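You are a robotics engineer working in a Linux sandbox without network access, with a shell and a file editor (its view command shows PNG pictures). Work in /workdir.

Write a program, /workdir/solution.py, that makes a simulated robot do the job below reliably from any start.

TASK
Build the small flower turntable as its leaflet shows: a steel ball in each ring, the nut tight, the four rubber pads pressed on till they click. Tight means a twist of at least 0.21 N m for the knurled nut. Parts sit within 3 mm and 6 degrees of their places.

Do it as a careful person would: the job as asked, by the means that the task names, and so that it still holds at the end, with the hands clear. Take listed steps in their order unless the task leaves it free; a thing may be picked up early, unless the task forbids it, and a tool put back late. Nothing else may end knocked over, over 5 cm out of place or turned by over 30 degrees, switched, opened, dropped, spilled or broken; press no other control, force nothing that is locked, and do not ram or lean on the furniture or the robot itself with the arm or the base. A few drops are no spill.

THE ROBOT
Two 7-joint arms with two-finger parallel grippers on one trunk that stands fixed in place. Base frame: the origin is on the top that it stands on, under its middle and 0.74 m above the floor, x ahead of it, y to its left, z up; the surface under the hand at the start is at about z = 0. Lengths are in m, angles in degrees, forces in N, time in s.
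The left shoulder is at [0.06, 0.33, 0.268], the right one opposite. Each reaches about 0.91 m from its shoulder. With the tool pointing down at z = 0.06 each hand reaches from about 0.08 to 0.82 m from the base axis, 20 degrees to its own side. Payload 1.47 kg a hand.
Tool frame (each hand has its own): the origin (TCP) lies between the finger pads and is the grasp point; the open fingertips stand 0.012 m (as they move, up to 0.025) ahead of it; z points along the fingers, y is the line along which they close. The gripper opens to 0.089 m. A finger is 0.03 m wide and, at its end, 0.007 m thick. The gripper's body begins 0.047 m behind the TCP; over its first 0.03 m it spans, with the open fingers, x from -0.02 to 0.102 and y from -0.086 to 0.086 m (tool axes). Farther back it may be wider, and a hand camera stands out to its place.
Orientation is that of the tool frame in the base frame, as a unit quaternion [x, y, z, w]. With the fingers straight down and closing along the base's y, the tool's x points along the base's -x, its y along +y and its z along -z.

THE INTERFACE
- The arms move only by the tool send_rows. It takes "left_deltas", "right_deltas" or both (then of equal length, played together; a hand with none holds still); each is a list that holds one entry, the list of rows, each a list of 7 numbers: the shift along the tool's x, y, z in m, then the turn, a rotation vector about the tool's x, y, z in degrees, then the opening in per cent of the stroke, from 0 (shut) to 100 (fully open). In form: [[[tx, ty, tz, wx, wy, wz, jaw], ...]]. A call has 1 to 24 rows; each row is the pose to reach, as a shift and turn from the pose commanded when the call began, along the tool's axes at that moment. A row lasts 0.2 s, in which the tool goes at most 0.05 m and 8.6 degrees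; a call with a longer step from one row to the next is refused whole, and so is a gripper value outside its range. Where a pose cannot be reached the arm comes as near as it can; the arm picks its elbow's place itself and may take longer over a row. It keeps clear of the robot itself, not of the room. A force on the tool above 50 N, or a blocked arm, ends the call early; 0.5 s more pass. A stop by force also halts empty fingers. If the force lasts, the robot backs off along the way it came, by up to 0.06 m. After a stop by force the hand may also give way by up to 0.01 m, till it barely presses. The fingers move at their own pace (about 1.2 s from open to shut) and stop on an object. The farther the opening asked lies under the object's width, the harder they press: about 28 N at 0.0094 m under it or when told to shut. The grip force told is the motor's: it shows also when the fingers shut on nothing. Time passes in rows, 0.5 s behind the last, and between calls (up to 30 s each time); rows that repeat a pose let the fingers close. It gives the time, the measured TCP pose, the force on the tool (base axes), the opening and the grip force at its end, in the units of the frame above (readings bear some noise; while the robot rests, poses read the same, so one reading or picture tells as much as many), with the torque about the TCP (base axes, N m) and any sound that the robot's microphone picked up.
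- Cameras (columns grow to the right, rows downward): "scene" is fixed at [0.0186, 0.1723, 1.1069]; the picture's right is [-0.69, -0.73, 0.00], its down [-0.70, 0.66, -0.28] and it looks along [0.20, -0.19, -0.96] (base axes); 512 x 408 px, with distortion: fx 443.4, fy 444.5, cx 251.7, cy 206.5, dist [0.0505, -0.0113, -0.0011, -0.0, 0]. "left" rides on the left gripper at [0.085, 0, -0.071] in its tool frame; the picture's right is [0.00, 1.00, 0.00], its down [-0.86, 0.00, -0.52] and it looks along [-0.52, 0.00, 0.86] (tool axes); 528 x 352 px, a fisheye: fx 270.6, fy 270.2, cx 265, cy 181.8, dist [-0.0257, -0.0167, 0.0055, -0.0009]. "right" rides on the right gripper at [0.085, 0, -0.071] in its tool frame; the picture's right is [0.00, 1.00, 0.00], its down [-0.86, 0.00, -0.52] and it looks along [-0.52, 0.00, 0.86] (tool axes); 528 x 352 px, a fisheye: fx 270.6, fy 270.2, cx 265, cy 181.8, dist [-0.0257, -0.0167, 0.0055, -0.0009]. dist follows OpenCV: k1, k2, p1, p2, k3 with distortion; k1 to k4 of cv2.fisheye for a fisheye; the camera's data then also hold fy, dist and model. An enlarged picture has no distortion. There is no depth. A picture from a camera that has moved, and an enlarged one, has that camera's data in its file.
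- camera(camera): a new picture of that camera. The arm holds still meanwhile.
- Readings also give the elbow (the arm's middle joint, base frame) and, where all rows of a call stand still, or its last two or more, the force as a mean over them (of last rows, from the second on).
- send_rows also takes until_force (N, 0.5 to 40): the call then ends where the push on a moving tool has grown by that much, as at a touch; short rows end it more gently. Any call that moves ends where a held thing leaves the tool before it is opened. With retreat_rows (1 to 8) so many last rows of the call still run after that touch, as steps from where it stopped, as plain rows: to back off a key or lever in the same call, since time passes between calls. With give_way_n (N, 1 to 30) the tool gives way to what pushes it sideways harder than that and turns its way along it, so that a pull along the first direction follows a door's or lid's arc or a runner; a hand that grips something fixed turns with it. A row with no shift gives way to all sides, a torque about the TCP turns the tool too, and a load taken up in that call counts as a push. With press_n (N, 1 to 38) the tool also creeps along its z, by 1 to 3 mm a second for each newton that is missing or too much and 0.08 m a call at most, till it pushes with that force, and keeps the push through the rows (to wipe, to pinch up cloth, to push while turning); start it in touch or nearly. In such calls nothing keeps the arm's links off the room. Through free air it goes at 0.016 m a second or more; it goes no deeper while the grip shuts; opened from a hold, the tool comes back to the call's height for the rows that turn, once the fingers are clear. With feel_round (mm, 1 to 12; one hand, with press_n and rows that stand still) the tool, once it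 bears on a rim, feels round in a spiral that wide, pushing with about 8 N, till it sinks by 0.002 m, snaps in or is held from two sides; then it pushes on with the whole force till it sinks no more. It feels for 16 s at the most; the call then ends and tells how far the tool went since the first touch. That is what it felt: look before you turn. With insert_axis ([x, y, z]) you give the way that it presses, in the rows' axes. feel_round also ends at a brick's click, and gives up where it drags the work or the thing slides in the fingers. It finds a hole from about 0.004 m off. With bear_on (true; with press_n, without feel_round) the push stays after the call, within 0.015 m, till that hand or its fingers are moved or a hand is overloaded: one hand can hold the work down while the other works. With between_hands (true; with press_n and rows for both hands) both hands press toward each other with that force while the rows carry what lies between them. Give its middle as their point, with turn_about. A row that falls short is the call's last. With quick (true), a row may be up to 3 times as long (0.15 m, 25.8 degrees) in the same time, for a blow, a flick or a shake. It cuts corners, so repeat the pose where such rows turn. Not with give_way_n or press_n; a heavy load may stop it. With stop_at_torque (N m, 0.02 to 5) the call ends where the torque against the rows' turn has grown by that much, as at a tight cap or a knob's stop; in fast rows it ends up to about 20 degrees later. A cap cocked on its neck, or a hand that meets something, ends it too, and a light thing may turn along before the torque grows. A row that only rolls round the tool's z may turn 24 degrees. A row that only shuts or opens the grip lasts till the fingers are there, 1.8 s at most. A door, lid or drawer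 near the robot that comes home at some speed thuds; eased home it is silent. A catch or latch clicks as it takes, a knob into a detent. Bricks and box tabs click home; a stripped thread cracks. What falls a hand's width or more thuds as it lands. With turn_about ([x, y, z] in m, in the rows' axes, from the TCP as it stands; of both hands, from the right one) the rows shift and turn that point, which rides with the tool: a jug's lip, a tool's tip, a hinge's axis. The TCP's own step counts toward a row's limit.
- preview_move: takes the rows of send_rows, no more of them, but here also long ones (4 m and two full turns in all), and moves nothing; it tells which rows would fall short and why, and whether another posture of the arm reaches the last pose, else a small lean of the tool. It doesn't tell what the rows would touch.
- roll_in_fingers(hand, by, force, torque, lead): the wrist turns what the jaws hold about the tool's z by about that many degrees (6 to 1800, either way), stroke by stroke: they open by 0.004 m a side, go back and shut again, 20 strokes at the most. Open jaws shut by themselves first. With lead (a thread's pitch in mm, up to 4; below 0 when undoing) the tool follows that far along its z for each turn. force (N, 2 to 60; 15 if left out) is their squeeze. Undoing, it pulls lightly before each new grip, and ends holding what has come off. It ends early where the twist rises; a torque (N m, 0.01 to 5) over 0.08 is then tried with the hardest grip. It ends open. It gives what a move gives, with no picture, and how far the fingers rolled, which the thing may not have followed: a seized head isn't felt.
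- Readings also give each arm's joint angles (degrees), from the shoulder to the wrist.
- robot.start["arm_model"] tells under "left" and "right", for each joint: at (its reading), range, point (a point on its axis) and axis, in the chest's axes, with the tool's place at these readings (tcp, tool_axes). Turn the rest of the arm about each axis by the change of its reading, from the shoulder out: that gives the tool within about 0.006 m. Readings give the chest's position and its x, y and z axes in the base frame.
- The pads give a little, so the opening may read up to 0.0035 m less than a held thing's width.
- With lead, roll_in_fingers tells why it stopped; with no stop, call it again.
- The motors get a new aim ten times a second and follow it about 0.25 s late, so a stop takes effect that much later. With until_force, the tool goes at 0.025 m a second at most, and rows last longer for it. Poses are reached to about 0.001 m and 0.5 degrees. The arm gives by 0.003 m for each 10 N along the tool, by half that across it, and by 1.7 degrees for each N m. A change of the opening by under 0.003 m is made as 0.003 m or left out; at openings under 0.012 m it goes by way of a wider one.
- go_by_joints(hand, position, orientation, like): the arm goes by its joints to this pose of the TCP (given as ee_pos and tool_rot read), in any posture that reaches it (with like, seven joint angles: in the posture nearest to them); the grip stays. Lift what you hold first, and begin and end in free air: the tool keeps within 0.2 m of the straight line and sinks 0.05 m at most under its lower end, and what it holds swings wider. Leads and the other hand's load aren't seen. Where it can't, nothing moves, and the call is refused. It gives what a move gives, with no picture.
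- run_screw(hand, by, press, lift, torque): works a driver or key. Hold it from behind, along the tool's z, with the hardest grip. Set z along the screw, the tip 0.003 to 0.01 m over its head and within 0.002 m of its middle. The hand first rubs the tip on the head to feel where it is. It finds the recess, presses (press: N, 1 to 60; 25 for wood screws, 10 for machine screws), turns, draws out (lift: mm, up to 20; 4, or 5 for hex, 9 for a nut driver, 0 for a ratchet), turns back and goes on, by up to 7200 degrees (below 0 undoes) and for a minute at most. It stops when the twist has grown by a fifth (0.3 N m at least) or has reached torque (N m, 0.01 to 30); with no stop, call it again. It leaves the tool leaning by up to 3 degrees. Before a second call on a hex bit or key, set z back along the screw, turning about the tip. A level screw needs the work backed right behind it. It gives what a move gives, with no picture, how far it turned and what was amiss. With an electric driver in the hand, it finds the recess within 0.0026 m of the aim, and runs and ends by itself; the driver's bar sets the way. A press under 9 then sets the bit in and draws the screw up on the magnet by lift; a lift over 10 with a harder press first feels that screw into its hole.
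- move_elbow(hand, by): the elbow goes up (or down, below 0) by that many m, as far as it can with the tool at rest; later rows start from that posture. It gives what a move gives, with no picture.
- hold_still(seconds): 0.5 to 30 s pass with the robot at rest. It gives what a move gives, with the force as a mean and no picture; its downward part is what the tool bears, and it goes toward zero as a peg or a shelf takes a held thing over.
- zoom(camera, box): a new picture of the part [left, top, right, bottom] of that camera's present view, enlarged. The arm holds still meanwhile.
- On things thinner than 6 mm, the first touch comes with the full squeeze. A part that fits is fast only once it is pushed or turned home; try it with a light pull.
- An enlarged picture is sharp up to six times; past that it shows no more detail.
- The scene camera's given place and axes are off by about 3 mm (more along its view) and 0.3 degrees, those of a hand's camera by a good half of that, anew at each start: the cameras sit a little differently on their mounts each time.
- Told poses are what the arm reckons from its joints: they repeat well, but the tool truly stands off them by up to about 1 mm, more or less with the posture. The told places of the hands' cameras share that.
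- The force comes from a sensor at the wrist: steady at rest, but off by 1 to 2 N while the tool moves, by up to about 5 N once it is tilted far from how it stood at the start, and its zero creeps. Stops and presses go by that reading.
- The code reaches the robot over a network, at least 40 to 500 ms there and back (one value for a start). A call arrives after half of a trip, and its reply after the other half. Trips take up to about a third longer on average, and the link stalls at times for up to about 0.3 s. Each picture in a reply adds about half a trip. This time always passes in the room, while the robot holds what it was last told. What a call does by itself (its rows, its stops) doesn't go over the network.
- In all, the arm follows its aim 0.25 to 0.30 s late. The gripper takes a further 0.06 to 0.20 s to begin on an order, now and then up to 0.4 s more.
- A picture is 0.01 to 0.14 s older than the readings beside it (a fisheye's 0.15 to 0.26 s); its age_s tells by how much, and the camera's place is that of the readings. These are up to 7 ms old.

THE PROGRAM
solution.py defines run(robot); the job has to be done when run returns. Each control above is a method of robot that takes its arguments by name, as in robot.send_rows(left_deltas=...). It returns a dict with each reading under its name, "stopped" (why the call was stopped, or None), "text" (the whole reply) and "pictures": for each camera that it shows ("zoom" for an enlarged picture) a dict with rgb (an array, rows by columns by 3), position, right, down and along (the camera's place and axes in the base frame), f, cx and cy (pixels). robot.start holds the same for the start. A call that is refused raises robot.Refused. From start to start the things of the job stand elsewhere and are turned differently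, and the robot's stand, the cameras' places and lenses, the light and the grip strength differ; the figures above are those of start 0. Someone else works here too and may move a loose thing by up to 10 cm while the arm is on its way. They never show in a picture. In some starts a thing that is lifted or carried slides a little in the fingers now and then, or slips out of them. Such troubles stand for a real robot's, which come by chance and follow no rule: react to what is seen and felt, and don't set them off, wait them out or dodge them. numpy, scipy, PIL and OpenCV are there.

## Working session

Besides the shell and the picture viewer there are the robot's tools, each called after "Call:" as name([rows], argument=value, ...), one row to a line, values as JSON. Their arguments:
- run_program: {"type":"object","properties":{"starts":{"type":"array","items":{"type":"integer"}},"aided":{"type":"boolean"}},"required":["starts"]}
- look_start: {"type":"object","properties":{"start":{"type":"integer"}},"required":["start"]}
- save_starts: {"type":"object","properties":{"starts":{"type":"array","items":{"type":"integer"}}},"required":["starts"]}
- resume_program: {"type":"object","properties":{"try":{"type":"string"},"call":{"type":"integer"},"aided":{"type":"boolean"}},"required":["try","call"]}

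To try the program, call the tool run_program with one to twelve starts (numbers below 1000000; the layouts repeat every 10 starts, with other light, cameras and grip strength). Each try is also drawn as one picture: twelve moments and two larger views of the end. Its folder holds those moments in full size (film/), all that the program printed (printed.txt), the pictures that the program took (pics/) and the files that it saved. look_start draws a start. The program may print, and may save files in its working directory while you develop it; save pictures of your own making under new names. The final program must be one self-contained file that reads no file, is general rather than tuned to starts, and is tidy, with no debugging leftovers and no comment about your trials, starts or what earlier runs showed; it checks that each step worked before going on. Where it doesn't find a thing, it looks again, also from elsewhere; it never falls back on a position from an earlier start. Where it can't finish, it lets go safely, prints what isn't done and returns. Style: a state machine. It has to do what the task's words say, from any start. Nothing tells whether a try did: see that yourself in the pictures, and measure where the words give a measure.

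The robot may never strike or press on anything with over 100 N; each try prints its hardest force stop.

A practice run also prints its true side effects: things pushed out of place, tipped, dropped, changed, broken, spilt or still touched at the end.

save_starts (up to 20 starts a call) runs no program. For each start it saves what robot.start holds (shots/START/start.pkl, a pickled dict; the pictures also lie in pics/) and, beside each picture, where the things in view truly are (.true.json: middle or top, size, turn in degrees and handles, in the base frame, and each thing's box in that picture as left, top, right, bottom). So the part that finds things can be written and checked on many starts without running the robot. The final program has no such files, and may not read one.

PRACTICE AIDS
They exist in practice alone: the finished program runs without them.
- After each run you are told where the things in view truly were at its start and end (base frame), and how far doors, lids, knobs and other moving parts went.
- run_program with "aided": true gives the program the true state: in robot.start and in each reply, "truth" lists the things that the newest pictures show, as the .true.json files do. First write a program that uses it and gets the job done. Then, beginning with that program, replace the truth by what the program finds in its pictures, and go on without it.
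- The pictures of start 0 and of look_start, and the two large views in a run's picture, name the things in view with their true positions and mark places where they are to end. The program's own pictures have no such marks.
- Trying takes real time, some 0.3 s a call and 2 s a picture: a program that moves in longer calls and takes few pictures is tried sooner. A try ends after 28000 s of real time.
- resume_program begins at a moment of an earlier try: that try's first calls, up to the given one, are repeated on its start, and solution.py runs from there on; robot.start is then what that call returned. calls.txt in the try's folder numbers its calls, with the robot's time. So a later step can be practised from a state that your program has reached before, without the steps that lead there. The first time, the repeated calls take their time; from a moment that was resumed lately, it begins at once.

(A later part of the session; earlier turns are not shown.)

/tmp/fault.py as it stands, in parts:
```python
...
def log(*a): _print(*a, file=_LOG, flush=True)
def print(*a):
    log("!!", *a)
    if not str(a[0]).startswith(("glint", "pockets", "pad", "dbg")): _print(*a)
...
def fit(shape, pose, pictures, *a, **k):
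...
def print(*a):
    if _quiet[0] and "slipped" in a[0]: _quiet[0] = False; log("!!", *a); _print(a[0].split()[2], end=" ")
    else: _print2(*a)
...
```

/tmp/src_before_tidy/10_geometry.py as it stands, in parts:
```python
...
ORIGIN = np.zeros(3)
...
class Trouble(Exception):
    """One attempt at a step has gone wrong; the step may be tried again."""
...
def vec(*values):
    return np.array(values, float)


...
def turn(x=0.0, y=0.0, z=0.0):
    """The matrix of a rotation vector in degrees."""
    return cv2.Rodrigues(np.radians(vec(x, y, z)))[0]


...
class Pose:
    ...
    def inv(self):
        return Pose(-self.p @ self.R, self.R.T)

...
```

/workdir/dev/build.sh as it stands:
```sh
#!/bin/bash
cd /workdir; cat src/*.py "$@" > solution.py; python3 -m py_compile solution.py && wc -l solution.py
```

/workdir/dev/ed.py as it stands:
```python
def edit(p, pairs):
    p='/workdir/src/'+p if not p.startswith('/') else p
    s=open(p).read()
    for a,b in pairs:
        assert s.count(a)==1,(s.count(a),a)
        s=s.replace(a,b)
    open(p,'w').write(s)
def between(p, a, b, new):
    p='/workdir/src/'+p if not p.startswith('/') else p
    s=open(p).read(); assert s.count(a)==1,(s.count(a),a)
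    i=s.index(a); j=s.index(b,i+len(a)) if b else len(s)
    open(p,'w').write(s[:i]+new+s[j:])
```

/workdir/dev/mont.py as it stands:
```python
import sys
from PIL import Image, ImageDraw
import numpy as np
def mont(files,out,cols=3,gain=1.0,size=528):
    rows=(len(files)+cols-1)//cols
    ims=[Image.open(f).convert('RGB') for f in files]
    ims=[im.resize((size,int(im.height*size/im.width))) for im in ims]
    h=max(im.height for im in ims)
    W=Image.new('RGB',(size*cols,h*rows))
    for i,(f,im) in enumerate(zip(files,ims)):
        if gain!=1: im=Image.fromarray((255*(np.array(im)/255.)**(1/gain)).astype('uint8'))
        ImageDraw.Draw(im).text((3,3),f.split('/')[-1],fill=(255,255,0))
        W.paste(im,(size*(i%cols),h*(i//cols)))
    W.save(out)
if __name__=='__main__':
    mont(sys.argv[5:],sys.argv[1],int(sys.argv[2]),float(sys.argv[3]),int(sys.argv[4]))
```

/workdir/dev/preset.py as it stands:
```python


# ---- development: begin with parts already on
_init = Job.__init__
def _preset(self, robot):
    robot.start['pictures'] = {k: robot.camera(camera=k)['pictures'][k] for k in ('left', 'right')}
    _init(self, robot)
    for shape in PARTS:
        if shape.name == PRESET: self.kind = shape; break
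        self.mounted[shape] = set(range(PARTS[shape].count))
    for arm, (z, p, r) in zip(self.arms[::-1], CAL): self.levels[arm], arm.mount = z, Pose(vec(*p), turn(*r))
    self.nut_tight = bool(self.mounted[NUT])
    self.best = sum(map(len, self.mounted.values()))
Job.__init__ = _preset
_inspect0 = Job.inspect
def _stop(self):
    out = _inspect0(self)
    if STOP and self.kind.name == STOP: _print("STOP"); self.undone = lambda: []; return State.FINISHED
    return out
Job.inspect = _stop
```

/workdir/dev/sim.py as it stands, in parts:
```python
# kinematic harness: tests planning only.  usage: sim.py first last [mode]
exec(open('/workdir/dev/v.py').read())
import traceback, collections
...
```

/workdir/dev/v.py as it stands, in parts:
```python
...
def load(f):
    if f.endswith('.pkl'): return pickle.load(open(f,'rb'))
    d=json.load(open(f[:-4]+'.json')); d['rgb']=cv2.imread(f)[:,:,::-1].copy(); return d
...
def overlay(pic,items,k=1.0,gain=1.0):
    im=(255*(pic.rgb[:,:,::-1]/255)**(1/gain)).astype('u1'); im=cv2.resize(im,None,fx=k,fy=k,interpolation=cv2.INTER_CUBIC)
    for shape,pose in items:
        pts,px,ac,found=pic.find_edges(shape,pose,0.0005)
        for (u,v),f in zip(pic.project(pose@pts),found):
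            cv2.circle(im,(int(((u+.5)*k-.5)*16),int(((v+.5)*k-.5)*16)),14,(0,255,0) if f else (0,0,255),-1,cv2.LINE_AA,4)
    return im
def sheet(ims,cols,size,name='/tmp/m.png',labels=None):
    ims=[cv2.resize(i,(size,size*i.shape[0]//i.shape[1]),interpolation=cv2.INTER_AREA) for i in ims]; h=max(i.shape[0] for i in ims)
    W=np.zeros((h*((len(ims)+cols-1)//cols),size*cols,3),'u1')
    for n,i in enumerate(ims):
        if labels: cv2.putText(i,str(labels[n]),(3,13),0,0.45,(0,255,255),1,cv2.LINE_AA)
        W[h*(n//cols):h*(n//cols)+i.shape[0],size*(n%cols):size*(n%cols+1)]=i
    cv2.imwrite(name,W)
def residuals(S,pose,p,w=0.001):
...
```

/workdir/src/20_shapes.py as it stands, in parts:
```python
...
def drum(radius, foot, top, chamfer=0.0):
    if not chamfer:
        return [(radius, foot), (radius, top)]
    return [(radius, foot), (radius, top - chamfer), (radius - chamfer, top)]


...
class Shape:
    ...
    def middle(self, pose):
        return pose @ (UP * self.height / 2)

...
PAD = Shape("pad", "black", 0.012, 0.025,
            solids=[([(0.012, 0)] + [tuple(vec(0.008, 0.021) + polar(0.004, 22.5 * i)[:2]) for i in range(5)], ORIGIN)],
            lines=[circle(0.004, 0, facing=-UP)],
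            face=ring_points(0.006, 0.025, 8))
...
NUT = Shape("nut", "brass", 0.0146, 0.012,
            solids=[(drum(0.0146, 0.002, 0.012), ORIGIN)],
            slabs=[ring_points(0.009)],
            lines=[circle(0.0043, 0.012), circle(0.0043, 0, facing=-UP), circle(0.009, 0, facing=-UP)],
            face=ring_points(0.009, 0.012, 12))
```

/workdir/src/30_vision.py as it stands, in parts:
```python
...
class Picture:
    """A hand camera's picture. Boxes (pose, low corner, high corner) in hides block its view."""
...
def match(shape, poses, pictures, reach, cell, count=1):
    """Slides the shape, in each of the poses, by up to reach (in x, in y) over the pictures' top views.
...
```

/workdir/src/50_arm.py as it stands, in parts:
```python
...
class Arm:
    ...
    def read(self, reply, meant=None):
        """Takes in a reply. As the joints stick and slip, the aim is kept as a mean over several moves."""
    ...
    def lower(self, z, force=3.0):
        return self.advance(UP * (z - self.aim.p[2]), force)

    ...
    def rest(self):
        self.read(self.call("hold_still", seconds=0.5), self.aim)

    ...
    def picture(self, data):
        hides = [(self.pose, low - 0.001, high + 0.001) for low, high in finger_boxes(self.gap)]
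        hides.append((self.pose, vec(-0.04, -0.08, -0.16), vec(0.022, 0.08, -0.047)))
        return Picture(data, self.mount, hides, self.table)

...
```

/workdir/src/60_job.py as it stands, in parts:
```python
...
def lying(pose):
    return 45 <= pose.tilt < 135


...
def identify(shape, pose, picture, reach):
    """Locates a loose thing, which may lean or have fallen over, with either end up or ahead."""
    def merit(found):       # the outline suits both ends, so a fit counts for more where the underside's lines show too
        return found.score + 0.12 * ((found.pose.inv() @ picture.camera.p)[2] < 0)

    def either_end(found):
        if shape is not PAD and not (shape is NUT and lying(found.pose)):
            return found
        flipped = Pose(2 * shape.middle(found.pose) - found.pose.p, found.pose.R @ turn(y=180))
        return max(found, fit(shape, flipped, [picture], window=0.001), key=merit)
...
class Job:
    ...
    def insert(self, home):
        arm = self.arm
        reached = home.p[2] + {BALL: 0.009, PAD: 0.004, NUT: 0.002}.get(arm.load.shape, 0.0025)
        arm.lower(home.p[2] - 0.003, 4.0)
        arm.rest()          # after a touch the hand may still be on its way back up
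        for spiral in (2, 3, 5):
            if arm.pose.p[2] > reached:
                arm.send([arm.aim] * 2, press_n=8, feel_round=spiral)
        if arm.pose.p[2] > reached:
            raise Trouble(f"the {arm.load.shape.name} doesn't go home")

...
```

```bash
cd /workdir; grep -n "mount \[" runs/051_start74/log.txt | cut -c1-200; grep -n -E "^==|^!!|nut score" runs/051_start74/log.txt | awk -F: '$1>0' | sed -n '/approach nut/,$p' | head -120 | cut -c1-170
```

```text
44:    fit#5 base score 0.91 at [371.5  -48.75   0.76] moved [-0.48 -1.82  0.  ] yaw 0.0 tilt 0.0 mount [-1.36  0.36 -4.16] [-0.04  0.08  0.07]
64:    fit#10 base score 0.91 at [371.21 -48.27   0.88] moved [-0.89  1.48  0.  ] yaw 0.0 tilt 0.0 mount [ 0.42 -0.75 -1.99] [0.   0.   0.07]
527:== approach nut t=570.3
529:    fit#88 nut score 0.95 at [ 450.47 -286.59    0.83] moved [-0.13 -0.09  0.83] yaw 0.0 tilt 0.0
530:== pick nut t=574.3
538:== mount nut t=584.6
540:!! MOUNT: the nut slipped out of the fingers.
541:== recover nut t=586.6
544:== calibrate nut t=589.8
545:== inspect nut t=589.8
548:    fit#90 nut score 0.34 at [371.44 -47.73  57.6 ] moved [ 0.04  0.7  -0.28] yaw 0.0 tilt 0.0
549:    fit#91 nut score 0.29 at [371.13 -47.44  61.03] moved [-0.26  1.    0.15] yaw 0.0 tilt 0.0
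550:    fit#92 nut score 0.15 at [371.62 -48.91  64.  ] moved [ 0.23 -0.47  0.12] yaw 0.0 tilt 0.0
551:    fit#93 nut score 0.19 at [370.75 -48.01  67.03] moved [-0.65  0.43  0.15] yaw 0.0 tilt 0.0
552:    fit#94 nut score 0.17 at [371.27 -48.48  69.69] moved [-0.12 -0.05 -0.19] yaw 0.0 tilt 0.0
553:== approach nut t=592.0
554:== search nut t=592.0
558:    fit#95 nut score 0.72 at [ 420.91 -207.97    0.96] moved [0.21 0.23 0.96] yaw 0.0 tilt 0.0
559:    fit#96 nut score 0.80 at [ 422.08 -210.47    0.32] moved [ 1.16 -2.5  -0.63] yaw 0.0 tilt 12.4
560:== approach nut t=599.1
562:    fit#97 nut score 0.92 at [ 420.9  -208.45    0.67] moved [-0.02 -0.48  0.67] yaw 0.0 tilt 0.0
563:== pick nut t=603.3
570:== mount nut t=612.5
572:!! MOUNT: the nut slipped out of the fingers.
573:== recover nut t=614.6
576:== calibrate nut t=617.9
577:== inspect nut t=617.9
580:    fit#99 nut score 0.32 at [370.96 -47.84  57.73] moved [ 0.04  0.65 -0.15] yaw 0.0 tilt 0.0
581:    fit#100 nut score 0.26 at [370.81 -48.06  60.94] moved [-0.1   0.42  0.06] yaw 0.0 tilt 0.0
582:    fit#101 nut score 0.13 at [370.9  -49.25  63.92] moved [-0.01 -0.77  0.04] yaw 0.0 tilt 0.0
583:    fit#102 nut score 0.15 at [371.11 -48.52  66.82] moved [ 0.2  -0.04 -0.06] yaw 0.0 tilt 0.0
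584:    fit#103 nut score 0.15 at [370.21 -48.84  69.86] moved [-0.7  -0.35 -0.02] yaw 0.0 tilt 0.0
585:== approach nut t=619.8
586:== search nut t=619.8
590:    fit#104 nut score 0.66 at [ 431.77 -154.69    0.77] moved [-0.03  0.61  0.77] yaw 0.0 tilt 0.0
591:    fit#105 nut score 0.32 at [ 432.39 -153.05   -0.28] moved [-0.11 -0.55 -0.28] yaw 0.0 tilt 0.0
592:    fit#106 nut score 0.37 at [ 430.85 -149.79    0.56] moved [-0.25 -0.09  0.56] yaw 0.0 tilt 0.0
593:    fit#107 nut score 0.66 at [ 431.77 -154.69    0.77] moved [0.67 0.61 0.77] yaw 0.0 tilt 0.0
594:    fit#108 nut score 0.69 at [ 432.9  -158.4    -1.26] moved [ 1.13 -3.71 -2.03] yaw 0.0 tilt 13.5
595:    fit#109 nut score 0.69 at [ 432.93 -158.29   -0.17] moved [-0.29 -1.04 -2.35] yaw -0.3 tilt 14.5
596:    fit#110 nut score 0.70 at [ 431.08 -154.25    2.61] moved [2.64 1.78 0.43] yaw -0.1 tilt 3.2
597:    fit#111 nut score 0.69 at [ 432.95 -158.49   -1.03] moved [-0.96 -0.05 -6.11] yaw -0.5 tilt 14.3
598:    fit#112 nut score 0.60 at [ 431.21 -157.93   -0.47] moved [ 3.95 -1.23 -5.54] yaw 2.1 tilt 12.2
599:== approach nut t=627.0
602:    fit#113 nut score 0.76 at [ 432.36 -155.96   -0.38] moved [-0.11  0.13 -0.38] yaw 0.0 tilt 0.0
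603:    fit#114 nut score 0.79 at [ 432.89 -156.57    0.64] moved [ 0.53 -0.62  1.02] yaw 0.0 tilt 1.6
604:== pick nut t=638.3
612:== mount nut t=648.6
614:    fit#115 nut score 0.62 at [370.31 -49.34  99.23] moved [-0.44 -0.84 -0.54] yaw 21.2 tilt 0.3
615:    fit#116 nut score 0.72 at [369.23 -48.39  97.19] moved [-1.52  0.12 -0.58] yaw 21.2 tilt 0.3
616:    fit#117 nut score 0.42 at [371.63 -47.55  96.47] moved [0.88 0.96 0.7 ] yaw 21.2 tilt 0.3
617:    fit#118 nut score 0.32 at [371.1  -48.2   92.77] moved [ 0.35  0.31 -1.  ] yaw 21.2 tilt 0.3
618:    fit#119 nut score 0.35 at [370.5  -47.88  91.05] moved [-0.24  0.63 -0.72] yaw 21.2 tilt 0.3
624:== tighten nut t=658.4
629:!! TIGHTEN: the nut didn't get tight.
630:== recover nut t=907.2
633:== survey nut t=910.1
657:== calibrate nut t=943.9
658:== inspect nut t=943.9
661:    fit#122 nut score 0.69 at [370.75 -47.73  57.48] moved [-0.65  0.5  -0.4 ] yaw 0.0 tilt 0.0
662:== tighten nut t=967.1
672:!! TIGHTEN: the nut didn't get tight.
673:== recover nut t=1233.0
676:== calibrate nut t=1235.9
677:== inspect nut t=1235.9
681:    fit#124 nut score 0.62 at [371.63 -49.37  57.04] moved [ 0.11 -0.83 -0.84] yaw 0.0 tilt 0.0
682:== tighten nut t=1239.1
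692:!! TIGHTEN: the nut didn't get tight.
693:== recover nut t=1497.6
696:== calibrate nut t=1500.5
697:== inspect nut t=1500.5
701:    fit#126 nut score 0.67 at [370.84 -49.23  57.35] moved [-0.05 -0.75 -0.54] yaw 0.0 tilt 0.0
702:== tighten nut t=1503.5
712:!! TIGHTEN: the nut didn't get tight.
713:== recover nut t=1767.7
716:== survey nut t=1770.6
740:== calibrate nut t=1805.4
741:== inspect nut t=1805.4
744:    fit#128 nut score 0.72 at [370.11 -47.73  57.73] moved [-0.54  1.05 -0.15] yaw 0.0 tilt 0.0
745:== tighten nut t=1832.3
755:!! TIGHTEN: the nut didn't get tight.
756:== recover nut t=2095.5
759:== calibrate nut t=2098.7
760:== inspect nut t=2098.7
764:    fit#130 nut score 0.66 at [371.5  -49.31  57.43] moved [ 1.26 -0.5  -0.45] yaw 0.0 tilt 0.0
765:== tighten nut t=2101.6
775:!! TIGHTEN: the nut didn't get tight.
776:== recover nut t=2363.7
779:== calibrate nut t=2366.8
780:== inspect nut t=2366.8
784:    fit#132 nut score 0.61 at [371.14 -49.11  56.97] moved [ 0.92 -0.16 -0.91] yaw 0.0 tilt 0.0
785:    fit#133 nut score 0.56 at [371.18 -49.96  60.94] moved [ 0.96 -1.01  0.06] yaw 0.0 tilt 0.0
786:    fit#134 nut score 0.41 at [370.43 -48.7   63.72] moved [ 0.21  0.26 -0.16] yaw 0.0 tilt 0.0
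787:    fit#135 nut score 0.40 at [370.52 -48.93  66.93] moved [0.3  0.03 0.04] yaw 0.0 tilt 0.0
788:    fit#136 nut score 0.34 at [370.54 -48.5   70.04] moved [0.31 0.45 0.16] yaw 0.0 tilt 0.0
789:!! INSPECT: a nut isn't in its place.
790:== recover nut t=2369.8
791:== survey nut t=2369.8
814:== calibrate nut t=2401.6
815:== inspect nut t=2401.6
818:    fit#138 nut score 0.75 at [370.96 -47.49  57.63] moved [ 0.57  1.28 -0.25] yaw 0.0 tilt 0.0
819:== tighten nut t=2429.8
830:!! TIGHTEN: the nut didn't get tight.
831:== recover nut t=2699.1
834:== calibrate nut t=2702.2
835:== inspect nut t=2702.2
839:    fit#140 nut score 0.64 at [370.82 -49.14  56.96] moved [ 0.64 -0.1  -0.93] yaw 0.0 tilt 0.0
840:== tighten nut t=2705.2
850:!! TIGHTEN: the nut didn't get tight.
851:== recover nut t=2962.9
854:== calibrate nut t=2966.1
855:== inspect nut t=2966.1
859:    fit#142 nut score 0.65 at [371.36 -49.58  57.17] moved [ 0.84 -0.24 -0.71] yaw 0.0 tilt 0.0
860:== tighten nut t=2969.1
870:!! TIGHTEN: the nut didn't get tight.
871:== recover nut t=3231.8
874:== survey nut t=3235.1
898:== calibrate nut t=3269.4
899:== inspect nut t=3269.4
902:    fit#144 nut score 0.64 at [371.05 -48.18  57.7 ] moved [ 0.09  1.04 -0.18] yaw 0.0 tilt 0.0
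903:== tighten nut t=3298.8
914:!! TIGHTEN: the nut didn't get tight.
```

```bash
cd /workdir; grep -n "zoom" runs/051_start74/calls.txt | sed -n 50,75p | cut -c1-160; ls runs/051_start74/pics | grep -c png; ls runs/051_start74/pics | grep zoom.png | sed -n 50,75p | tr '\n' ' '; sed -n 527,630p runs/051_start74/log.txt | cut -c1-200
```

```text
299:299 543.6 s zoom
311:311 559.7 s zoom
318:318 570.5 s zoom
320:320 574.6 s zoom
332:332 592.2 s zoom
336:336 599.4 s zoom
337:337 600.0 s zoom
339:339 603.5 s zoom
350:350 620.0 s zoom
354:354 627.4 s zoom
355:355 627.9 s zoom
358:358 638.5 s zoom
367:367 651.7 s zoom
402:402 967.3 s zoom
416:416 1239.3 s zoom
430:430 1503.7 s zoom
466:466 1832.7 s zoom
480:480 2101.8 s zoom
494:494 2370.0 s zoom
518:518 2430.0 s zoom
533:533 2705.4 s zoom
547:547 2969.3 s zoom
583:583 3299.0 s zoom
598:598 3566.2 s zoom
106
340_zoom.png 353_zoom.png 360_zoom.png 362_zoom.png 375_zoom.png 379_zoom.png 380_zoom.png 382_zoom.png 394_zoom.png 398_zoom.png 399_zoom.png 402_zoom.png 412_zoom.png 452_zoom.png 470_zoom.png 486_zoom.png 525_zoom.png 541_zoom.png 557_zoom.png 582_zoom.png 598_zoom.png 614_zoom.png 652_zoom.png 668_zoom.png == approach nut t=570.3
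   574.3 r send_ n=12  p=[ 447.9 -286.9   85.2] gap=42.1 F=[-0.4, -0.1, 0.4] sw=-36 q4,7=[144, -94] out=0.423  
    fit#88 nut score 0.95 at [ 450.47 -286.59    0.83] moved [-0.13 -0.09  0.83] yaw 0.0 tilt 0.0
== pick nut t=574.3
   576.3 r send_ n=4  p=[ 450.  -285.9   38.6] gap=42.1 F=[-0.2, -0.1, 0.0] sw=-34 q4,7=[145, -89] out=0.433  
   577.3 r send_ n=1  p=[ 450.6 -287.    40. ] gap=42.1 F=[-0.3, 0.0, 0.0] sw=-35 q4,7=[145, -90] out=0.434  
   578.2 r send_ n=1  p=[ 450.5 -286.6   38.8] gap=42.1 F=[-0.5, -0.1, 0.3] sw=-34 q4,7=[145, -90] out=0.434  
   580.9 r send_ n=10 {'until_force': 3.0} p=[ 450.9 -286.5   24. ] gap=42.1 F=[-0.2, -0.1, 0.9] sw=-33 q4,7=[145, -88] out=0.437 stopped in row 9 (right hand): TOUCH; the commanded pose now lies on t
   581.9 r send_ n=1  p=[ 450.4 -286.6   26.1] gap=42.1 F=[-0.7, 0.4, 0.5] sw=-34 q4,7=[145, -88] out=0.437  
   583.4 r send_ n=1  p=[ 450.6 -286.4   26.2] gap=29.2 F=[-0.4, 0.0, 0.4] sw=-34 q4,7=[145, -89] out=0.437  
   584.6 r send_ n=2  p=[ 450.4 -286.9   42.3] gap=29.2 F=[-0.6, 0.0, -0.6] sw=-35 q4,7=[145, -90] out=0.433  
== mount nut t=584.6
   586.6 r send_ n=14  p=[ 406.8 -159.    85.1] gap=18.9 F=[-0.2, -0.3, 0.0] sw=-36 q4,7=[145, -94] out=0.411 stopped in row 7 (right hand): the held thing left the tool; the commanded pose is now the
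!! MOUNT: the nut slipped out of the fingers.
== recover nut t=586.6
   588.0 r send_ n=1  p=[ 406.8 -158.8   85. ] gap=27.3 F=[-0.3, -0.3, 0.0] sw=-35 q4,7=[145, -94] out=0.411  
   589.8 r send_ n=5  p=[ 406.5 -158.7  140.4] gap=26.7 F=[-0.4, -0.3, 0.2] sw=-33 q4,7=[142, -98] out=0.409  
== calibrate nut t=589.8
== inspect nut t=589.8
   592.0 r send_ n=7  p=[370.7 -48.1 160.7] gap=26.7 F=[-0.3, -0.3, 0.2] sw=-32 q4,7=[134, -96] out=0.398  
    fit#89 disc score 0.99 at [371.39 -48.43  36.86] moved [ 0.37 -0.19 -0.02] yaw -83.1 tilt 0.0
    fit#90 nut score 0.34 at [371.44 -47.73  57.6 ] moved [ 0.04  0.7  -0.28] yaw 0.0 tilt 0.0
    fit#91 nut score 0.29 at [371.13 -47.44  61.03] moved [-0.26  1.    0.15] yaw 0.0 tilt 0.0
    fit#92 nut score 0.15 at [371.62 -48.91  64.  ] moved [ 0.23 -0.47  0.12] yaw 0.0 tilt 0.0
    fit#93 nut score 0.19 at [370.75 -48.01  67.03] moved [-0.65  0.43  0.15] yaw 0.0 tilt 0.0
    fit#94 nut score 0.17 at [371.27 -48.48  69.69] moved [-0.12 -0.05 -0.19] yaw 0.0 tilt 0.0
== approach nut t=592.0
== search nut t=592.0
   595.8 r send_ n=11  p=[ 329.8 -220.8  400.2] gap=26.7 F=[-0.3, 0.1, 0.3] sw=-16 q4,7=[119, -104] out=0.416  
   597.2 r go_by n=0  p=[ 410.2 -188.6  352.6] gap=26.7 F=[-0.2, 0.2, -0.1] sw=-23 q4,7=[119, -83] out=0.409  
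   599.1 r send_ n=1  p=[ 409.8 -188.8  352.4] gap=88.3 F=[-0.6, 0.5, 0.0] sw=-23 q4,7=[120, -84] out=0.409  
    fit#95 nut score 0.72 at [ 420.91 -207.97    0.96] moved [0.21 0.23 0.96] yaw 0.0 tilt 0.0
    fit#96 nut score 0.80 at [ 422.08 -210.47    0.32] moved [ 1.16 -2.5  -0.63] yaw 0.0 tilt 12.4
== approach nut t=599.1
   603.3 r send_ n=10  p=[ 421.8 -208.    85.4] gap=41.6 F=[-0.4, 0.0, -0.1] sw=-32 q4,7=[146, -73] out=0.416  
    fit#97 nut score 0.92 at [ 420.9  -208.45    0.67] moved [-0.02 -0.48  0.67] yaw 0.0 tilt 0.0
== pick nut t=603.3
   605.3 r send_ n=4  p=[ 421.7 -208.    39.5] gap=41.6 F=[-0.4, -0.3, 0.3] sw=-31 q4,7=[147, -67] out=0.421  
   606.2 r send_ n=1  p=[ 421.3 -208.2   39.5] gap=41.6 F=[-0.1, -0.4, 0.2] sw=-31 q4,7=[148, -68] out=0.421  
   609.0 r send_ n=11 {'until_force': 3.0} p=[ 421.1 -208.5   24.2] gap=41.6 F=[-0.2, 0.2, 0.9] sw=-29 q4,7=[148, -65] out=0.423 stopped in row 10 (right hand): TOUCH; the commanded pose now lies on t
   610.0 r send_ n=1  p=[ 421.  -208.8   25.9] gap=41.6 F=[-0.3, 0.2, 0.2] sw=-30 q4,7=[147, -66] out=0.423  
   611.4 r send_ n=1  p=[ 421.  -208.8   26. ] gap=29.7 F=[-0.5, -0.1, 0.0] sw=-30 q4,7=[147, -66] out=0.423  
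   612.5 r send_ n=2  p=[ 420.6 -208.4   41.8] gap=29.7 F=[-0.5, 0.0, -0.5] sw=-31 q4,7=[147, -68] out=0.421  
== mount nut t=612.5
   614.6 r send_ n=10  p=[ 386.7 -100.1   90.9] gap=19.7 F=[-0.7, -0.2, 0.1] sw=-31 q4,7=[142, -69] out=0.403 stopped in row 7 (right hand): the held thing left the tool; the commanded pose is now the
!! MOUNT: the nut slipped out of the fingers.
== recover nut t=614.6
   616.2 r send_ n=1  p=[ 385.9 -100.    90.8] gap=27.5 F=[-0.2, -0.2, 0.0] sw=-31 q4,7=[142, -69] out=0.403  
   617.9 r send_ n=5  p=[ 386.3 -100.1  140.5] gap=27.5 F=[-0.4, 0.1, -0.3] sw=-30 q4,7=[139, -74] out=0.405  
== calibrate nut t=617.9
== inspect nut t=617.9
   619.8 r send_ n=5  p=[371.7 -48.1 161.2] gap=27.5 F=[-0.4, 0.0, -0.1] sw=-30 q4,7=[133, -66] out=0.399  
    fit#98 disc score 0.98 at [370.91 -48.48  36.65] moved [-0.48 -0.05 -0.23] yaw -83.2 tilt 0.0
    fit#99 nut score 0.32 at [370.96 -47.84  57.73] moved [ 0.04  0.65 -0.15] yaw 0.0 tilt 0.0
    fit#100 nut score 0.26 at [370.81 -48.06  60.94] moved [-0.1   0.42  0.06] yaw 0.0 tilt 0.0
    fit#101 nut score 0.13 at [370.9  -49.25  63.92] moved [-0.01 -0.77  0.04] yaw 0.0 tilt 0.0
    fit#102 nut score 0.15 at [371.11 -48.52  66.82] moved [ 0.2  -0.04 -0.06] yaw 0.0 tilt 0.0
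    fit#103 nut score 0.15 at [370.21 -48.84  69.86] moved [-0.7  -0.35 -0.02] yaw 0.0 tilt 0.0
== approach nut t=619.8
== search nut t=619.8
   623.5 r send_ n=11  p=[ 330.3 -220.   399.4] gap=27.5 F=[-0.1, 0.3, 0.0] sw=-15 q4,7=[119, -74] out=0.418  
   625.0 r go_by n=0  p=[410.1 -98.2 352.4] gap=27.5 F=[-0.2, 0.1, -0.2] sw=-21 q4,7=[115, -71] out=0.416  
   627.0 r send_ n=1  p=[410.1 -98.6 352.5] gap=88.8 F=[-0.4, 0.2, 0.1] sw=-22 q4,7=[115, -71] out=0.416  
    fit#104 nut score 0.66 at [ 431.77 -154.69    0.77] moved [-0.03  0.61  0.77] yaw 0.0 tilt 0.0
    fit#105 nut score 0.32 at [ 432.39 -153.05   -0.28] moved [-0.11 -0.55 -0.28] yaw 0.0 tilt 0.0
    fit#106 nut score 0.37 at [ 430.85 -149.79    0.56] moved [-0.25 -0.09  0.56] yaw 0.0 tilt 0.0
    fit#107 nut score 0.66 at [ 431.77 -154.69    0.77] moved [0.67 0.61 0.77] yaw 0.0 tilt 0.0
    fit#108 nut score 0.69 at [ 432.9  -158.4    -1.26] moved [ 1.13 -3.71 -2.03] yaw 0.0 tilt 13.5
    fit#109 nut score 0.69 at [ 432.93 -158.29   -0.17] moved [-0.29 -1.04 -2.35] yaw -0.3 tilt 14.5
    fit#110 nut score 0.70 at [ 431.08 -154.25    2.61] moved [2.64 1.78 0.43] yaw -0.1 tilt 3.2
    fit#111 nut score 0.69 at [ 432.95 -158.49   -1.03] moved [-0.96 -0.05 -6.11] yaw -0.5 tilt 14.3
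    fit#112 nut score 0.60 at [ 431.21 -157.93   -0.47] moved [ 3.95 -1.23 -5.54] yaw 2.1 tilt 12.2
== approach nut t=627.0
   634.6 r send_ n=24  p=[ 426.1 -139.5  291.8] gap=42.4 F=[-0.1, 0.2, 0.2] sw=-61 q4,7=[122, 29] out=0.380  
   638.3 r send_ n=15  p=[ 431.9 -155.    85.5] gap=42.4 F=[-0.4, -0.1, 0.5] sw=-87 q4,7=[140, 80] out=0.426  
    fit#113 nut score 0.76 at [ 432.36 -155.96   -0.38] moved [-0.11  0.13 -0.38] yaw 0.0 tilt 0.0
    fit#114 nut score 0.79 at [ 432.89 -156.57    0.64] moved [ 0.53 -0.62  1.02] yaw 0.0 tilt 1.6
== pick nut t=638.3
   640.4 r send_ n=4  p=[ 432.5 -155.8   38.6] gap=42.4 F=[-0.3, -0.2, -0.1] sw=-76 q4,7=[140, 92] out=0.450  
   641.3 r send_ n=1  p=[ 432.3 -155.8   39.9] gap=42.4 F=[-0.5, 0.0, 0.1] sw=-77 q4,7=[140, 92] out=0.449  
   642.3 r send_ n=1  p=[ 432.3 -155.9   39.7] gap=42.4 F=[-0.3, -0.3, -0.2] sw=-76 q4,7=[140, 92] out=0.449  
   645.1 r send_ n=11 {'until_force': 3.0} p=[ 432.5 -155.9   24.2] gap=42.4 F=[-0.4, -0.2, 0.7] sw=-70 q4,7=[140, 95] out=0.452 stopped in row 10 (right hand): TOUCH; the commanded pose now lies on t
   646.1 r send_ n=1  p=[ 432.2 -155.9   26. ] gap=42.4 F=[-0.5, 0.1, 0.1] sw=-71 q4,7=[140, 94] out=0.451  
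   647.4 r send_ n=1  p=[ 432.2 -156.    26. ] gap=28.9 F=[-0.3, -0.3, 0.4] sw=-71 q4,7=[140, 94] out=0.452  
   648.6 r send_ n=2  p=[ 432.2 -155.8   42.2] gap=28.9 F=[-0.3, 0.0, -0.5] sw=-77 q4,7=[140, 91] out=0.448  
== mount nut t=648.6
   651.5 r send_ n=10  p=[370.6 -48.4 124.7] gap=28.9 F=[-0.6, 0.1, -0.6] sw=-90 q4,7=[136, 69] out=0.391  
    fit#115 nut score 0.62 at [370.31 -49.34  99.23] moved [-0.44 -0.84 -0.54] yaw 21.2 tilt 0.3
    fit#116 nut score 0.72 at [369.23 -48.39  97.19] moved [-1.52  0.12 -0.58] yaw 21.2 tilt 0.3
    fit#117 nut score 0.42 at [371.63 -47.55  96.47] moved [0.88 0.96 0.7 ] yaw 21.2 tilt 0.3
    fit#118 nut score 0.32 at [371.1  -48.2   92.77] moved [ 0.35  0.31 -1.  ] yaw 21.2 tilt 0.3
    fit#119 nut score 0.35 at [370.5  -47.88  91.05] moved [-0.24  0.63 -0.72] yaw 21.2 tilt 0.3
    fit#120 pin score 0.91 at [370.61 -48.58  69.88] moved [-0.3  -0.09  0.  ] yaw 0.0 tilt 0.0
   653.6 r send_ n=2  p=[370.4 -48.6  97.9] gap=28.9 F=[-0.1, 0.0, -0.2] sw=-96 q4,7=[138, 78] out=0.410  
   654.6 r send_ n=1  p=[371.4 -47.7  98.8] gap=28.9 F=[-0.3, 0.2, -0.4] sw=-96 q4,7=[138, 78] out=0.410  
   657.1 r send_ n=6 {'until_force': 4.0} p=[371.3 -47.9  87.1] gap=27.5 F=[-0.2, 0.1, -0.2] sw=-90 q4,7=[138, 81] out=0.416  
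   658.4 r hold_ n=0  p=[371.4 -47.9  87.1] gap=27.5 F=[-0.2, 0.2, -0.4] sw=-90 q4,7=[138, 81] out=0.416  
== tighten nut t=658.4
   720.1 r roll_ n=0 {'by': 1080, 'torque': 0.3} p=[371.3 -48.1  86.1] gap=42.1 F=[-0.3, 0.1, 0.1] sw=-6 q4,7=[138, 152] out=0.388  
   782.2 r roll_ n=0 {'by': 1080, 'torque': 0.3} p=[372.2 -48.4  86.9] gap=42.1 F=[-0.1, 0.4, 0.2] sw=9 q4,7=[138, 152] out=0.386  
   844.6 r roll_ n=0 {'by': 1080, 'torque': 0.3} p=[372.  -48.   87.2] gap=42.1 F=[-0.1, 0.0, 0.2] sw=13 q4,7=[138, 154] out=0.386  
   907.2 r roll_ n=0 {'by': 1080, 'torque': 0.3} p=[371.8 -48.5  87. ] gap=42.1 F=[-0.3, -0.1, -0.1] sw=12 q4,7=[139, 154] out=0.387  
!! TIGHTEN: the nut didn't get tight.
== recover nut t=907.2
```

```bash
cd /workdir; python3 dev/mont.py /tmp/m.png 4 1.3 380 runs/051_start74/pics/{362,380,382,399,402,412,452,470}_zoom.png; sed -n 345,370p runs/051_start74/calls.txt
```

```text
345 612.5 s send_rows
346 614.6 s send_rows
347 616.2 s send_rows
348 617.9 s send_rows
349 619.8 s send_rows
350 620.0 s zoom
351 623.5 s send_rows
352 625.0 s go_by_joints
353 627.0 s send_rows
354 627.4 s zoom
355 627.9 s zoom
356 634.6 s send_rows
357 638.3 s send_rows
358 638.5 s zoom
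359 640.4 s send_rows
360 641.3 s send_rows
361 642.3 s send_rows
362 645.1 s send_rows
363 646.1 s send_rows
364 647.4 s send_rows
365 648.6 s send_rows
366 651.5 s send_rows
367 651.7 s zoom
368 653.6 s send_rows
369 654.6 s send_rows
370 657.1 s send_rows
```

View /tmp/m.png

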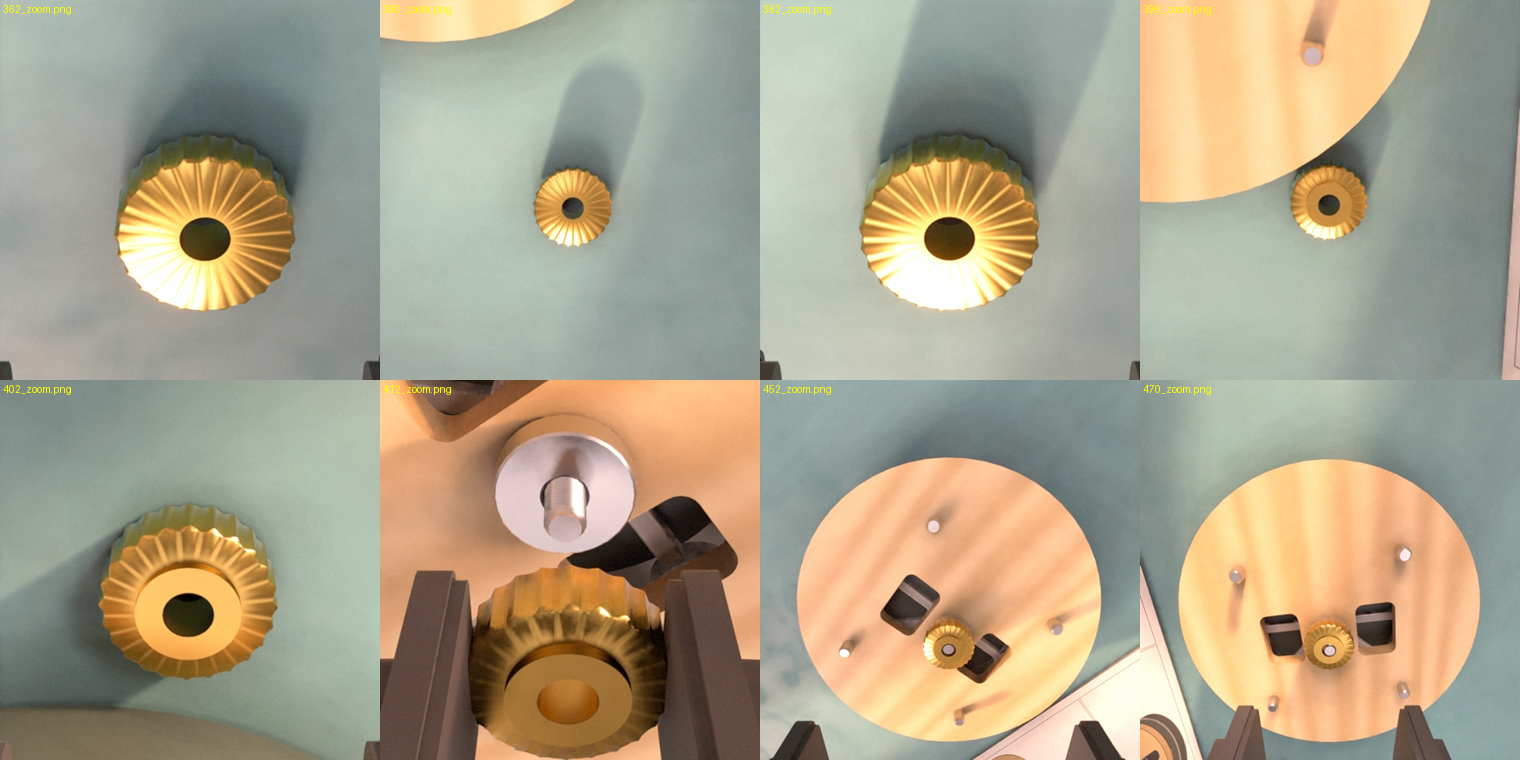

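```bash
cd /workdir; cat > /tmp/t.py <<'P'
exec(open('/workdir/dev/v.py').read())
import re
mount=Pose(vec(0.42,-0.75,-1.99)/1000,turn(0,0,0.07))
cases=[(362,(450.5,-286.6,0.83)),(380,(420.9,-208.4,0.8)),(382,(420.9,-208.4,0.8)),(399,(431.8,-154.7,0.8)),(402,(432.4,-156,0.8))]
ims=[]
for foot in (0.002,0.003,0.004):
  N=replace(NUT,solids=[(drum(0.0146, foot, 0.012), ORIGIN)])
  print('collar',foot)
  for n,p in cases:
    pic=Picture(load(f'runs/051_start74/pics/{n}_zoom.png'),mount,table=vec(0,0))
    up=fit(N,Pose(vec(*p)/1000),[pic])
    fl=Pose(2*N.middle(up.pose)-up.pose.p,up.pose.R@turn(y=180))
    d1=fit(N,fl,[pic],window=0.001); d2=fit(N,fl,[pic],window=0.002)
    print(n,'%.2f %.2f %.2f'%(up.score,d1.score,d2.score),up.pose.p*1000,d2.pose.p*1000)
    if foot==0.003: ims.append(overlay(pic,[(N,d2.pose)]))
    if n==402: print(residuals(N,d2.pose,pic))
sheet(ims,5,380)
P
python3 /tmp/t.py
```

```text
collar 0.002
362 0.95 0.65 0.71 [ 450.4632 -286.5012    1.0199] [ 450.4785 -286.6964   14.6362]
380 0.74 0.62 0.62 [ 420.9015 -207.852     1.6506] [ 421.0066 -207.9533   14.0608]
382 0.92 0.62 0.69 [ 420.9045 -208.3758    0.8116] [ 420.8962 -208.5379   14.4952]
399 0.66 0.78 0.78 [ 431.735  -154.5553    1.3328] [ 431.722  -155.1652   13.6324]
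402 0.76 0.89 0.89 [ 432.5942 -156.2378    0.1807] [ 431.9145 -155.5684   13.195 ]
{(4.3, 0.0): (28, 0.03), (9.0, 0.0): (45, 0.04), (14.6, 2.0): (73, 0.04), (14.6, 12.0): (32, 0.04)}
collar 0.003
362 0.90 0.59 0.67 [ 450.4346 -285.9805    1.7774] [ 450.4268 -286.2638   16.124 ]
380 0.73 0.55 0.56 [ 420.9    -207.8627    1.6292] [ 421.0703 -208.0014   13.753 ]
382 0.90 0.60 0.66 [ 421.0091 -207.7681    1.7214] [ 420.9544 -208.1228   16.0559]
399 0.64 0.74 0.74 [ 431.7417 -154.6156    1.2138] [ 431.7493 -155.2937   13.5284]
402 0.76 0.88 0.88 [ 432.6213 -156.4791    0.4821] [ 432.0907 -155.7956   13.8146]
{(4.3, 0.0): (28, 0.0), (9.0, 0.0): (45, -0.01), (14.6, 3.0): (73, 0.17), (14.6, 12.0): (32, 0.03)}
collar 0.004
362 0.87 0.55 0.57 [ 450.4458 -286.225     1.4292] [ 450.8249 -287.3011   13.4085]
380 0.71 0.47 0.48 [ 420.8962 -207.8748    1.5867] [ 420.9068 -208.3865   14.7624]
382 0.88 0.59 0.62 [ 420.9236 -208.2443    1.0122] [ 420.8901 -208.7615   12.354 ]
399 0.65 0.68 0.69 [ 431.7501 -154.6687    1.1229] [ 431.7552 -155.4243   13.1328]
402 0.76 0.52 0.76 [ 433.2183 -157.319     1.8273] [ 432.1907 -155.8813   13.9748]
{(4.3, 0.0): (28, -0.0), (9.0, 0.0): (45, -0.02), (14.6, 4.0): (73, 0.39), (14.6, 12.0): (32, 0.02)}
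```

```bash
cd /workdir; cat > dev/cases.py <<'P'
exec(open('/workdir/dev/v.py').read())
import re
def cases(run, state, name):
    """yields (picture, logged pose, score) for the first fit of that shape after each move in that state"""
    calls=[l.split() for l in open(run+'/calls.txt') if l.strip() and l.split()[0].isdigit()]
    zt=[float(c[1]) for c in calls if c[-1]=='zoom']
    zp=sorted(glob.glob(run+'/pics/*_zoom.png'),key=lambda f:int(os.path.basename(f).split('_')[0]))
    if len(zt)!=len(zp): return
    mounts={}; side=None; t=0; st=None; fresh=False
    num=lambda s: vec(*map(float,s.split()))
    for l in open(run+'/log.txt'):
        m=re.match(r'\s+([\d.]+) ([lr]) ',l)
        if m: t=float(m[1]); side=m[2]; fresh=True; continue
        if l.startswith('=='): st=l.split()[1]; continue
        m=re.match(r'\s+fit#\d+ (.+?) score ([\d.]+) at \[(.*?)\] .* tilt ([\d.]+)(?: mount \[(.*?)\] \[(.*?)\])?',l)
        if not m: continue
        if m[5]: mounts[side]=mounts.get(side,Pose(ORIGIN))@Pose(num(m[5])/1000,turn(*num(m[6])))
        if st==state and m[1]==name and fresh and side in mounts:
            fresh=False
            k=next(i for i,z in enumerate(zt) if z>=t-0.05)
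            yield Picture(load(zp[k]),mounts[side],table=vec(-0.1,0)),Pose(num(m[3])/1000),float(m[2]),float(m[4]),zp[k]
P
cat > /tmp/t.py <<'P'
exec(open('/workdir/dev/cases.py').read())
for run in sorted(glob.glob('runs/04[03]_*')+glob.glob('runs/05[01]_*')):
    if not os.path.exists(run+'/log.txt'): continue
    for pic,pose,sc,tilt,f in cases(run,'approach','nut'):
        if sc<0.5 or tilt>3: continue
        up=fit(NUT,pose,[pic])
        fl=Pose(2*NUT.middle(up.pose)-up.pose.p,up.pose.R@turn(y=180))
        d1=fit(NUT,fl,[pic],window=0.001); d2=fit(NUT,fl,[pic],window=0.002)
        print(f[5:],'%.2f | %.2f %.2f %.2f  margin %.2f'%(sc,up.score,d1.score,d2.score,up.score-max(d1.score,d2.score)))
P
python3 /tmp/t.py
```

```text
040_start40/pics/351_zoom.png 0.94 | 0.96 0.51 0.62  margin 0.34
040_start41/pics/362_zoom.png 0.90 | 0.92 0.73 0.81  margin 0.10
040_start42/pics/337_zoom.png 0.93 | 0.93 0.55 0.61  margin 0.32
040_start43/pics/357_zoom.png 0.94 | 0.94 0.58 0.66  margin 0.28
040_start44/pics/336_zoom.png 0.90 | 0.92 0.60 0.68  margin 0.23
040_start45/pics/347_zoom.png 0.94 | 0.95 0.71 0.77  margin 0.18
040_start46/pics/340_zoom.png 0.92 | 0.93 0.56 0.63  margin 0.30
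040_start47/pics/339_zoom.png 0.94 | 0.94 0.72 0.68  margin 0.22
040_start48/pics/349_zoom.png 0.90 | 0.91 0.56 0.63  margin 0.27
040_start49/pics/324_zoom.png 0.91 | 0.92 0.74 0.79  margin 0.13
043_start50/pics/355_zoom.png 0.92 | 0.94 0.55 0.67  margin 0.27
043_start51/pics/380_zoom.png 0.95 | 0.95 0.63 0.63  margin 0.32
043_start52/pics/344_zoom.png 0.94 | 0.94 0.60 0.69  margin 0.26
043_start53/pics/349_zoom.png 0.97 | 0.97 0.53 0.66  margin 0.31
043_start54/pics/357_zoom.png 0.89 | 0.90 0.65 0.67  margin 0.23
043_start55/pics/355_zoom.png 0.89 | 0.90 0.54 0.63  margin 0.26
043_start56/pics/337_zoom.png 0.93 | 0.96 0.59 0.65  margin 0.31
043_start57/pics/343_zoom.png 0.96 | 0.96 0.75 0.79  margin 0.16
043_start58/pics/329_zoom.png 0.91 | 0.91 0.65 0.70  margin 0.21
043_start59/pics/328_zoom.png 0.94 | 0.94 0.78 0.80  margin 0.14
050_start60/pics/372_zoom.png 0.94 | 0.94 0.51 0.63  margin 0.31
050_start61/pics/375_zoom.png 0.95 | 0.95 0.66 0.74  margin 0.22
050_start62/pics/346_zoom.png 0.94 | 0.95 0.54 0.64  margin 0.31
050_start63/pics/368_zoom.png 0.93 | 0.93 0.57 0.64  margin 0.29
050_start64/pics/354_zoom.png 0.93 | 0.93 0.61 0.66  margin 0.27
050_start65/pics/351_zoom.png 0.85 | 0.86 0.53 0.63  margin 0.23
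050_start66/pics/368_zoom.png 0.96 | 0.96 0.56 0.63  margin 0.32
050_start68/pics/354_zoom.png 0.97 | 0.97 0.74 0.79  margin 0.18
050_start69/pics/343_zoom.png 0.88 | 0.89 0.67 0.76  margin 0.13
051_start70/pics/360_zoom.png 0.92 | 0.91 0.50 0.60  margin 0.31
051_start71/pics/368_zoom.png 0.93 | 0.93 0.66 0.68  margin 0.25
051_start72/pics/342_zoom.png 0.95 | 0.95 0.63 0.68  margin 0.27
051_start73/pics/385_zoom.png 0.94 | 0.94 0.59 0.72  margin 0.22
051_start74/pics/362_zoom.png 0.95 | 0.95 0.65 0.71  margin 0.24
051_start74/pics/382_zoom.png 0.92 | 0.92 0.63 0.69  margin 0.23
051_start74/pics/402_zoom.png 0.76 | 0.76 0.89 0.89  margin -0.13
051_start75/pics/358_zoom.png 0.94 | 0.95 0.65 0.71  margin 0.24
051_start76/pics/344_zoom.png 0.94 | 0.94 0.51 0.61  margin 0.34
051_start77/pics/387_zoom.png 0.90 | 0.90 0.61 0.64  margin 0.26
051_start78/pics/363_zoom.png 0.91 | 0.92 0.57 0.63  margin 0.28
051_start79/pics/363_zoom.png 0.91 | 0.91 0.75 0.79  margin 0.12
```

```bash
cd /workdir; for r in runs/04[03]_* runs/05[01]_*; do [ -f $r/log.txt ] && awk -v r=$r '/^== /{m=($2=="mount"&&$3=="nut")} m&&/until_force/{t=($0~/TOUCH/)?"T":"-"; match($0,/p=\[[^]]*\]/); printf "%s %s %s; ", substr(r,10), t, substr($0,RSTART+RLENGTH-6,5)}' $r/log.txt; done; echo
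```

```text
start40 T  90.6; start41 T  90.6; start42 T  91. ; start43 T  90.6; start44 T  90.5; start45 T  90.8; start46 T  90.8; start47 T  90.5; start48 T  94.4; start49 T  90.1; start50 T  94.9; start51 T  90.1; start52 T  90.1; start53 T  93.1; start54 T  90.7; start55 T  93.7; start56 T  90.2; start57 T  95.1; start58 T  91.1; start59 T  90.3; start60 T  89.8; start61 T  90. ; start62 T  90.6; start63 T  90.5; start64 T  90.2; start65 T  89.9; start66 T  90.7; start68 T  90.4; start69 T  90.3; start70 T  90.2; start71 T  90.7; start72 T  90.5; start73 T  91. ; start74 -  87.1; start75 T  90.8; start76 T  90.7; start77 T  90.4; start78 T  90.3; start79 T  90.6; 
```

```bash
cd /workdir; python3 - <<'P'
exec(open('dev/ed.py').read())
edit('60_job.py',[
('''    def merit(found):       # the outline suits both ends, so a fit counts for more where the underside's lines show too
        return found.score + 0.12 * ((found.pose.inv() @ picture.camera.p)[2] < 0)

    def either_end(found):
        if shape is not PAD and not (shape is NUT and lying(found.pose)):
            return found
''','''    def merit(found):       # where the outline suits both ends, a fit counts for more if the underside's lines show too
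        alike = shape is PAD or lying(found.pose)
        return found.score + 0.12 * (alike and (found.pose.inv() @ picture.camera.p)[2] < 0)

    def either_end(found):
        if shape not in (PAD, NUT):
            return found
'''),
('''        arm.lower(home.p[2] - 0.003, 4.0)
        arm.rest() ''','''        if not arm.lower(home.p[2] - 0.003, 4.0) and arm.load.shape is NUT:
            raise Trouble("the nut doesn't meet the thread")
        arm.rest() '''),
])
P
cat > /tmp/p.py <<'P'
PRESET, STOP = "nut", "pad"
CAL = [(0.00076, (-0.00136, 0.00036, -0.00416), (-0.04, 0.08, 0.07)), (0.00088, (0.00042, -0.00075, -0.00199), (0, 0, 0.07))]
P
dev/build.sh dev/log.py dev/preset.py /tmp/p.py; awk 'length>120' src/*.py
```

```text
1949 solution.py
```

Call:
resume_program(try="051_start74", call=348)

```text
start 74: the program ran to its end; ended at 969 s after 88 calls; force stops 0; side effects: none; picture: runs/052_start74/film.png
truly, at the start (base frame, m): green spindle base middle [0.372, -0.048, 0.035], turned -85.0 degrees; brass bush middle [0.415, -0.186, 0.015], turned -83.0 degrees; ball cage middle [0.31, -0.25, 0.005], turned -90.0 degrees; steel ball middle [0.184, -0.368, 0.019], turned -93.0 degrees; steel ball middle [0.226, -0.37, 0.019], turned -93.0 degrees; steel ball middle [0.268, -0.372, 0.019], turned -93.0 degrees; steel ball middle [0.31, -0.374, 0.019], turned -93.0 degrees; steel ball middle [0.182, -0.41, 0.019], turned -93.0 degrees; steel ball middle [0.224, -0.412, 0.019], turned -93.0 degrees; steel ball middle [0.266, -0.414, 0.019], turned -93.0 degrees; steel ball middle [0.308, -0.416, 0.019], turned -93.0 degrees; plywood disc middle [0.268, 0.209, 0.012], turned -85.0 degrees; thick washer middle [0.445, -0.231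, 0.004], turned -74.0 degrees; knurled nut middle [0.45, -0.287, 0.006], turned -112.0 degrees; rubber pad middle [0.423, 0.135, 0.013], turned -79.0 degrees; rubber pad middle [0.415, 0.199, 0.013], turned -103.0 degrees
truly, at the end (base frame, m): green spindle base middle [0.371, -0.048, 0.035], turned -85.0 degrees; ball cage middle [0.372, -0.048, 0.025], turned -84.0 degrees; plywood disc middle [0.372, -0.049, 0.047], turned -83.0 degrees; thick washer middle [0.371, -0.048, 0.053], turned -53.0 degrees; knurled nut middle [0.371, -0.048, 0.063], turned -42.0 degrees; rubber pad middle [0.423, 0.135, 0.013], turned -79.0 degrees; rubber pad middle [0.415, 0.199, 0.013], turned -103.0 degrees; rubber pad middle [0.468, 0.118, 0.013], turned -91.0 degrees; rubber pad middle [0.446, 0.268, 0.013], turned -57.0 degrees; potted bay middle [0.344, -0.647, 0.253], turned 0.0 degrees
STOP
The turntable is built.
```

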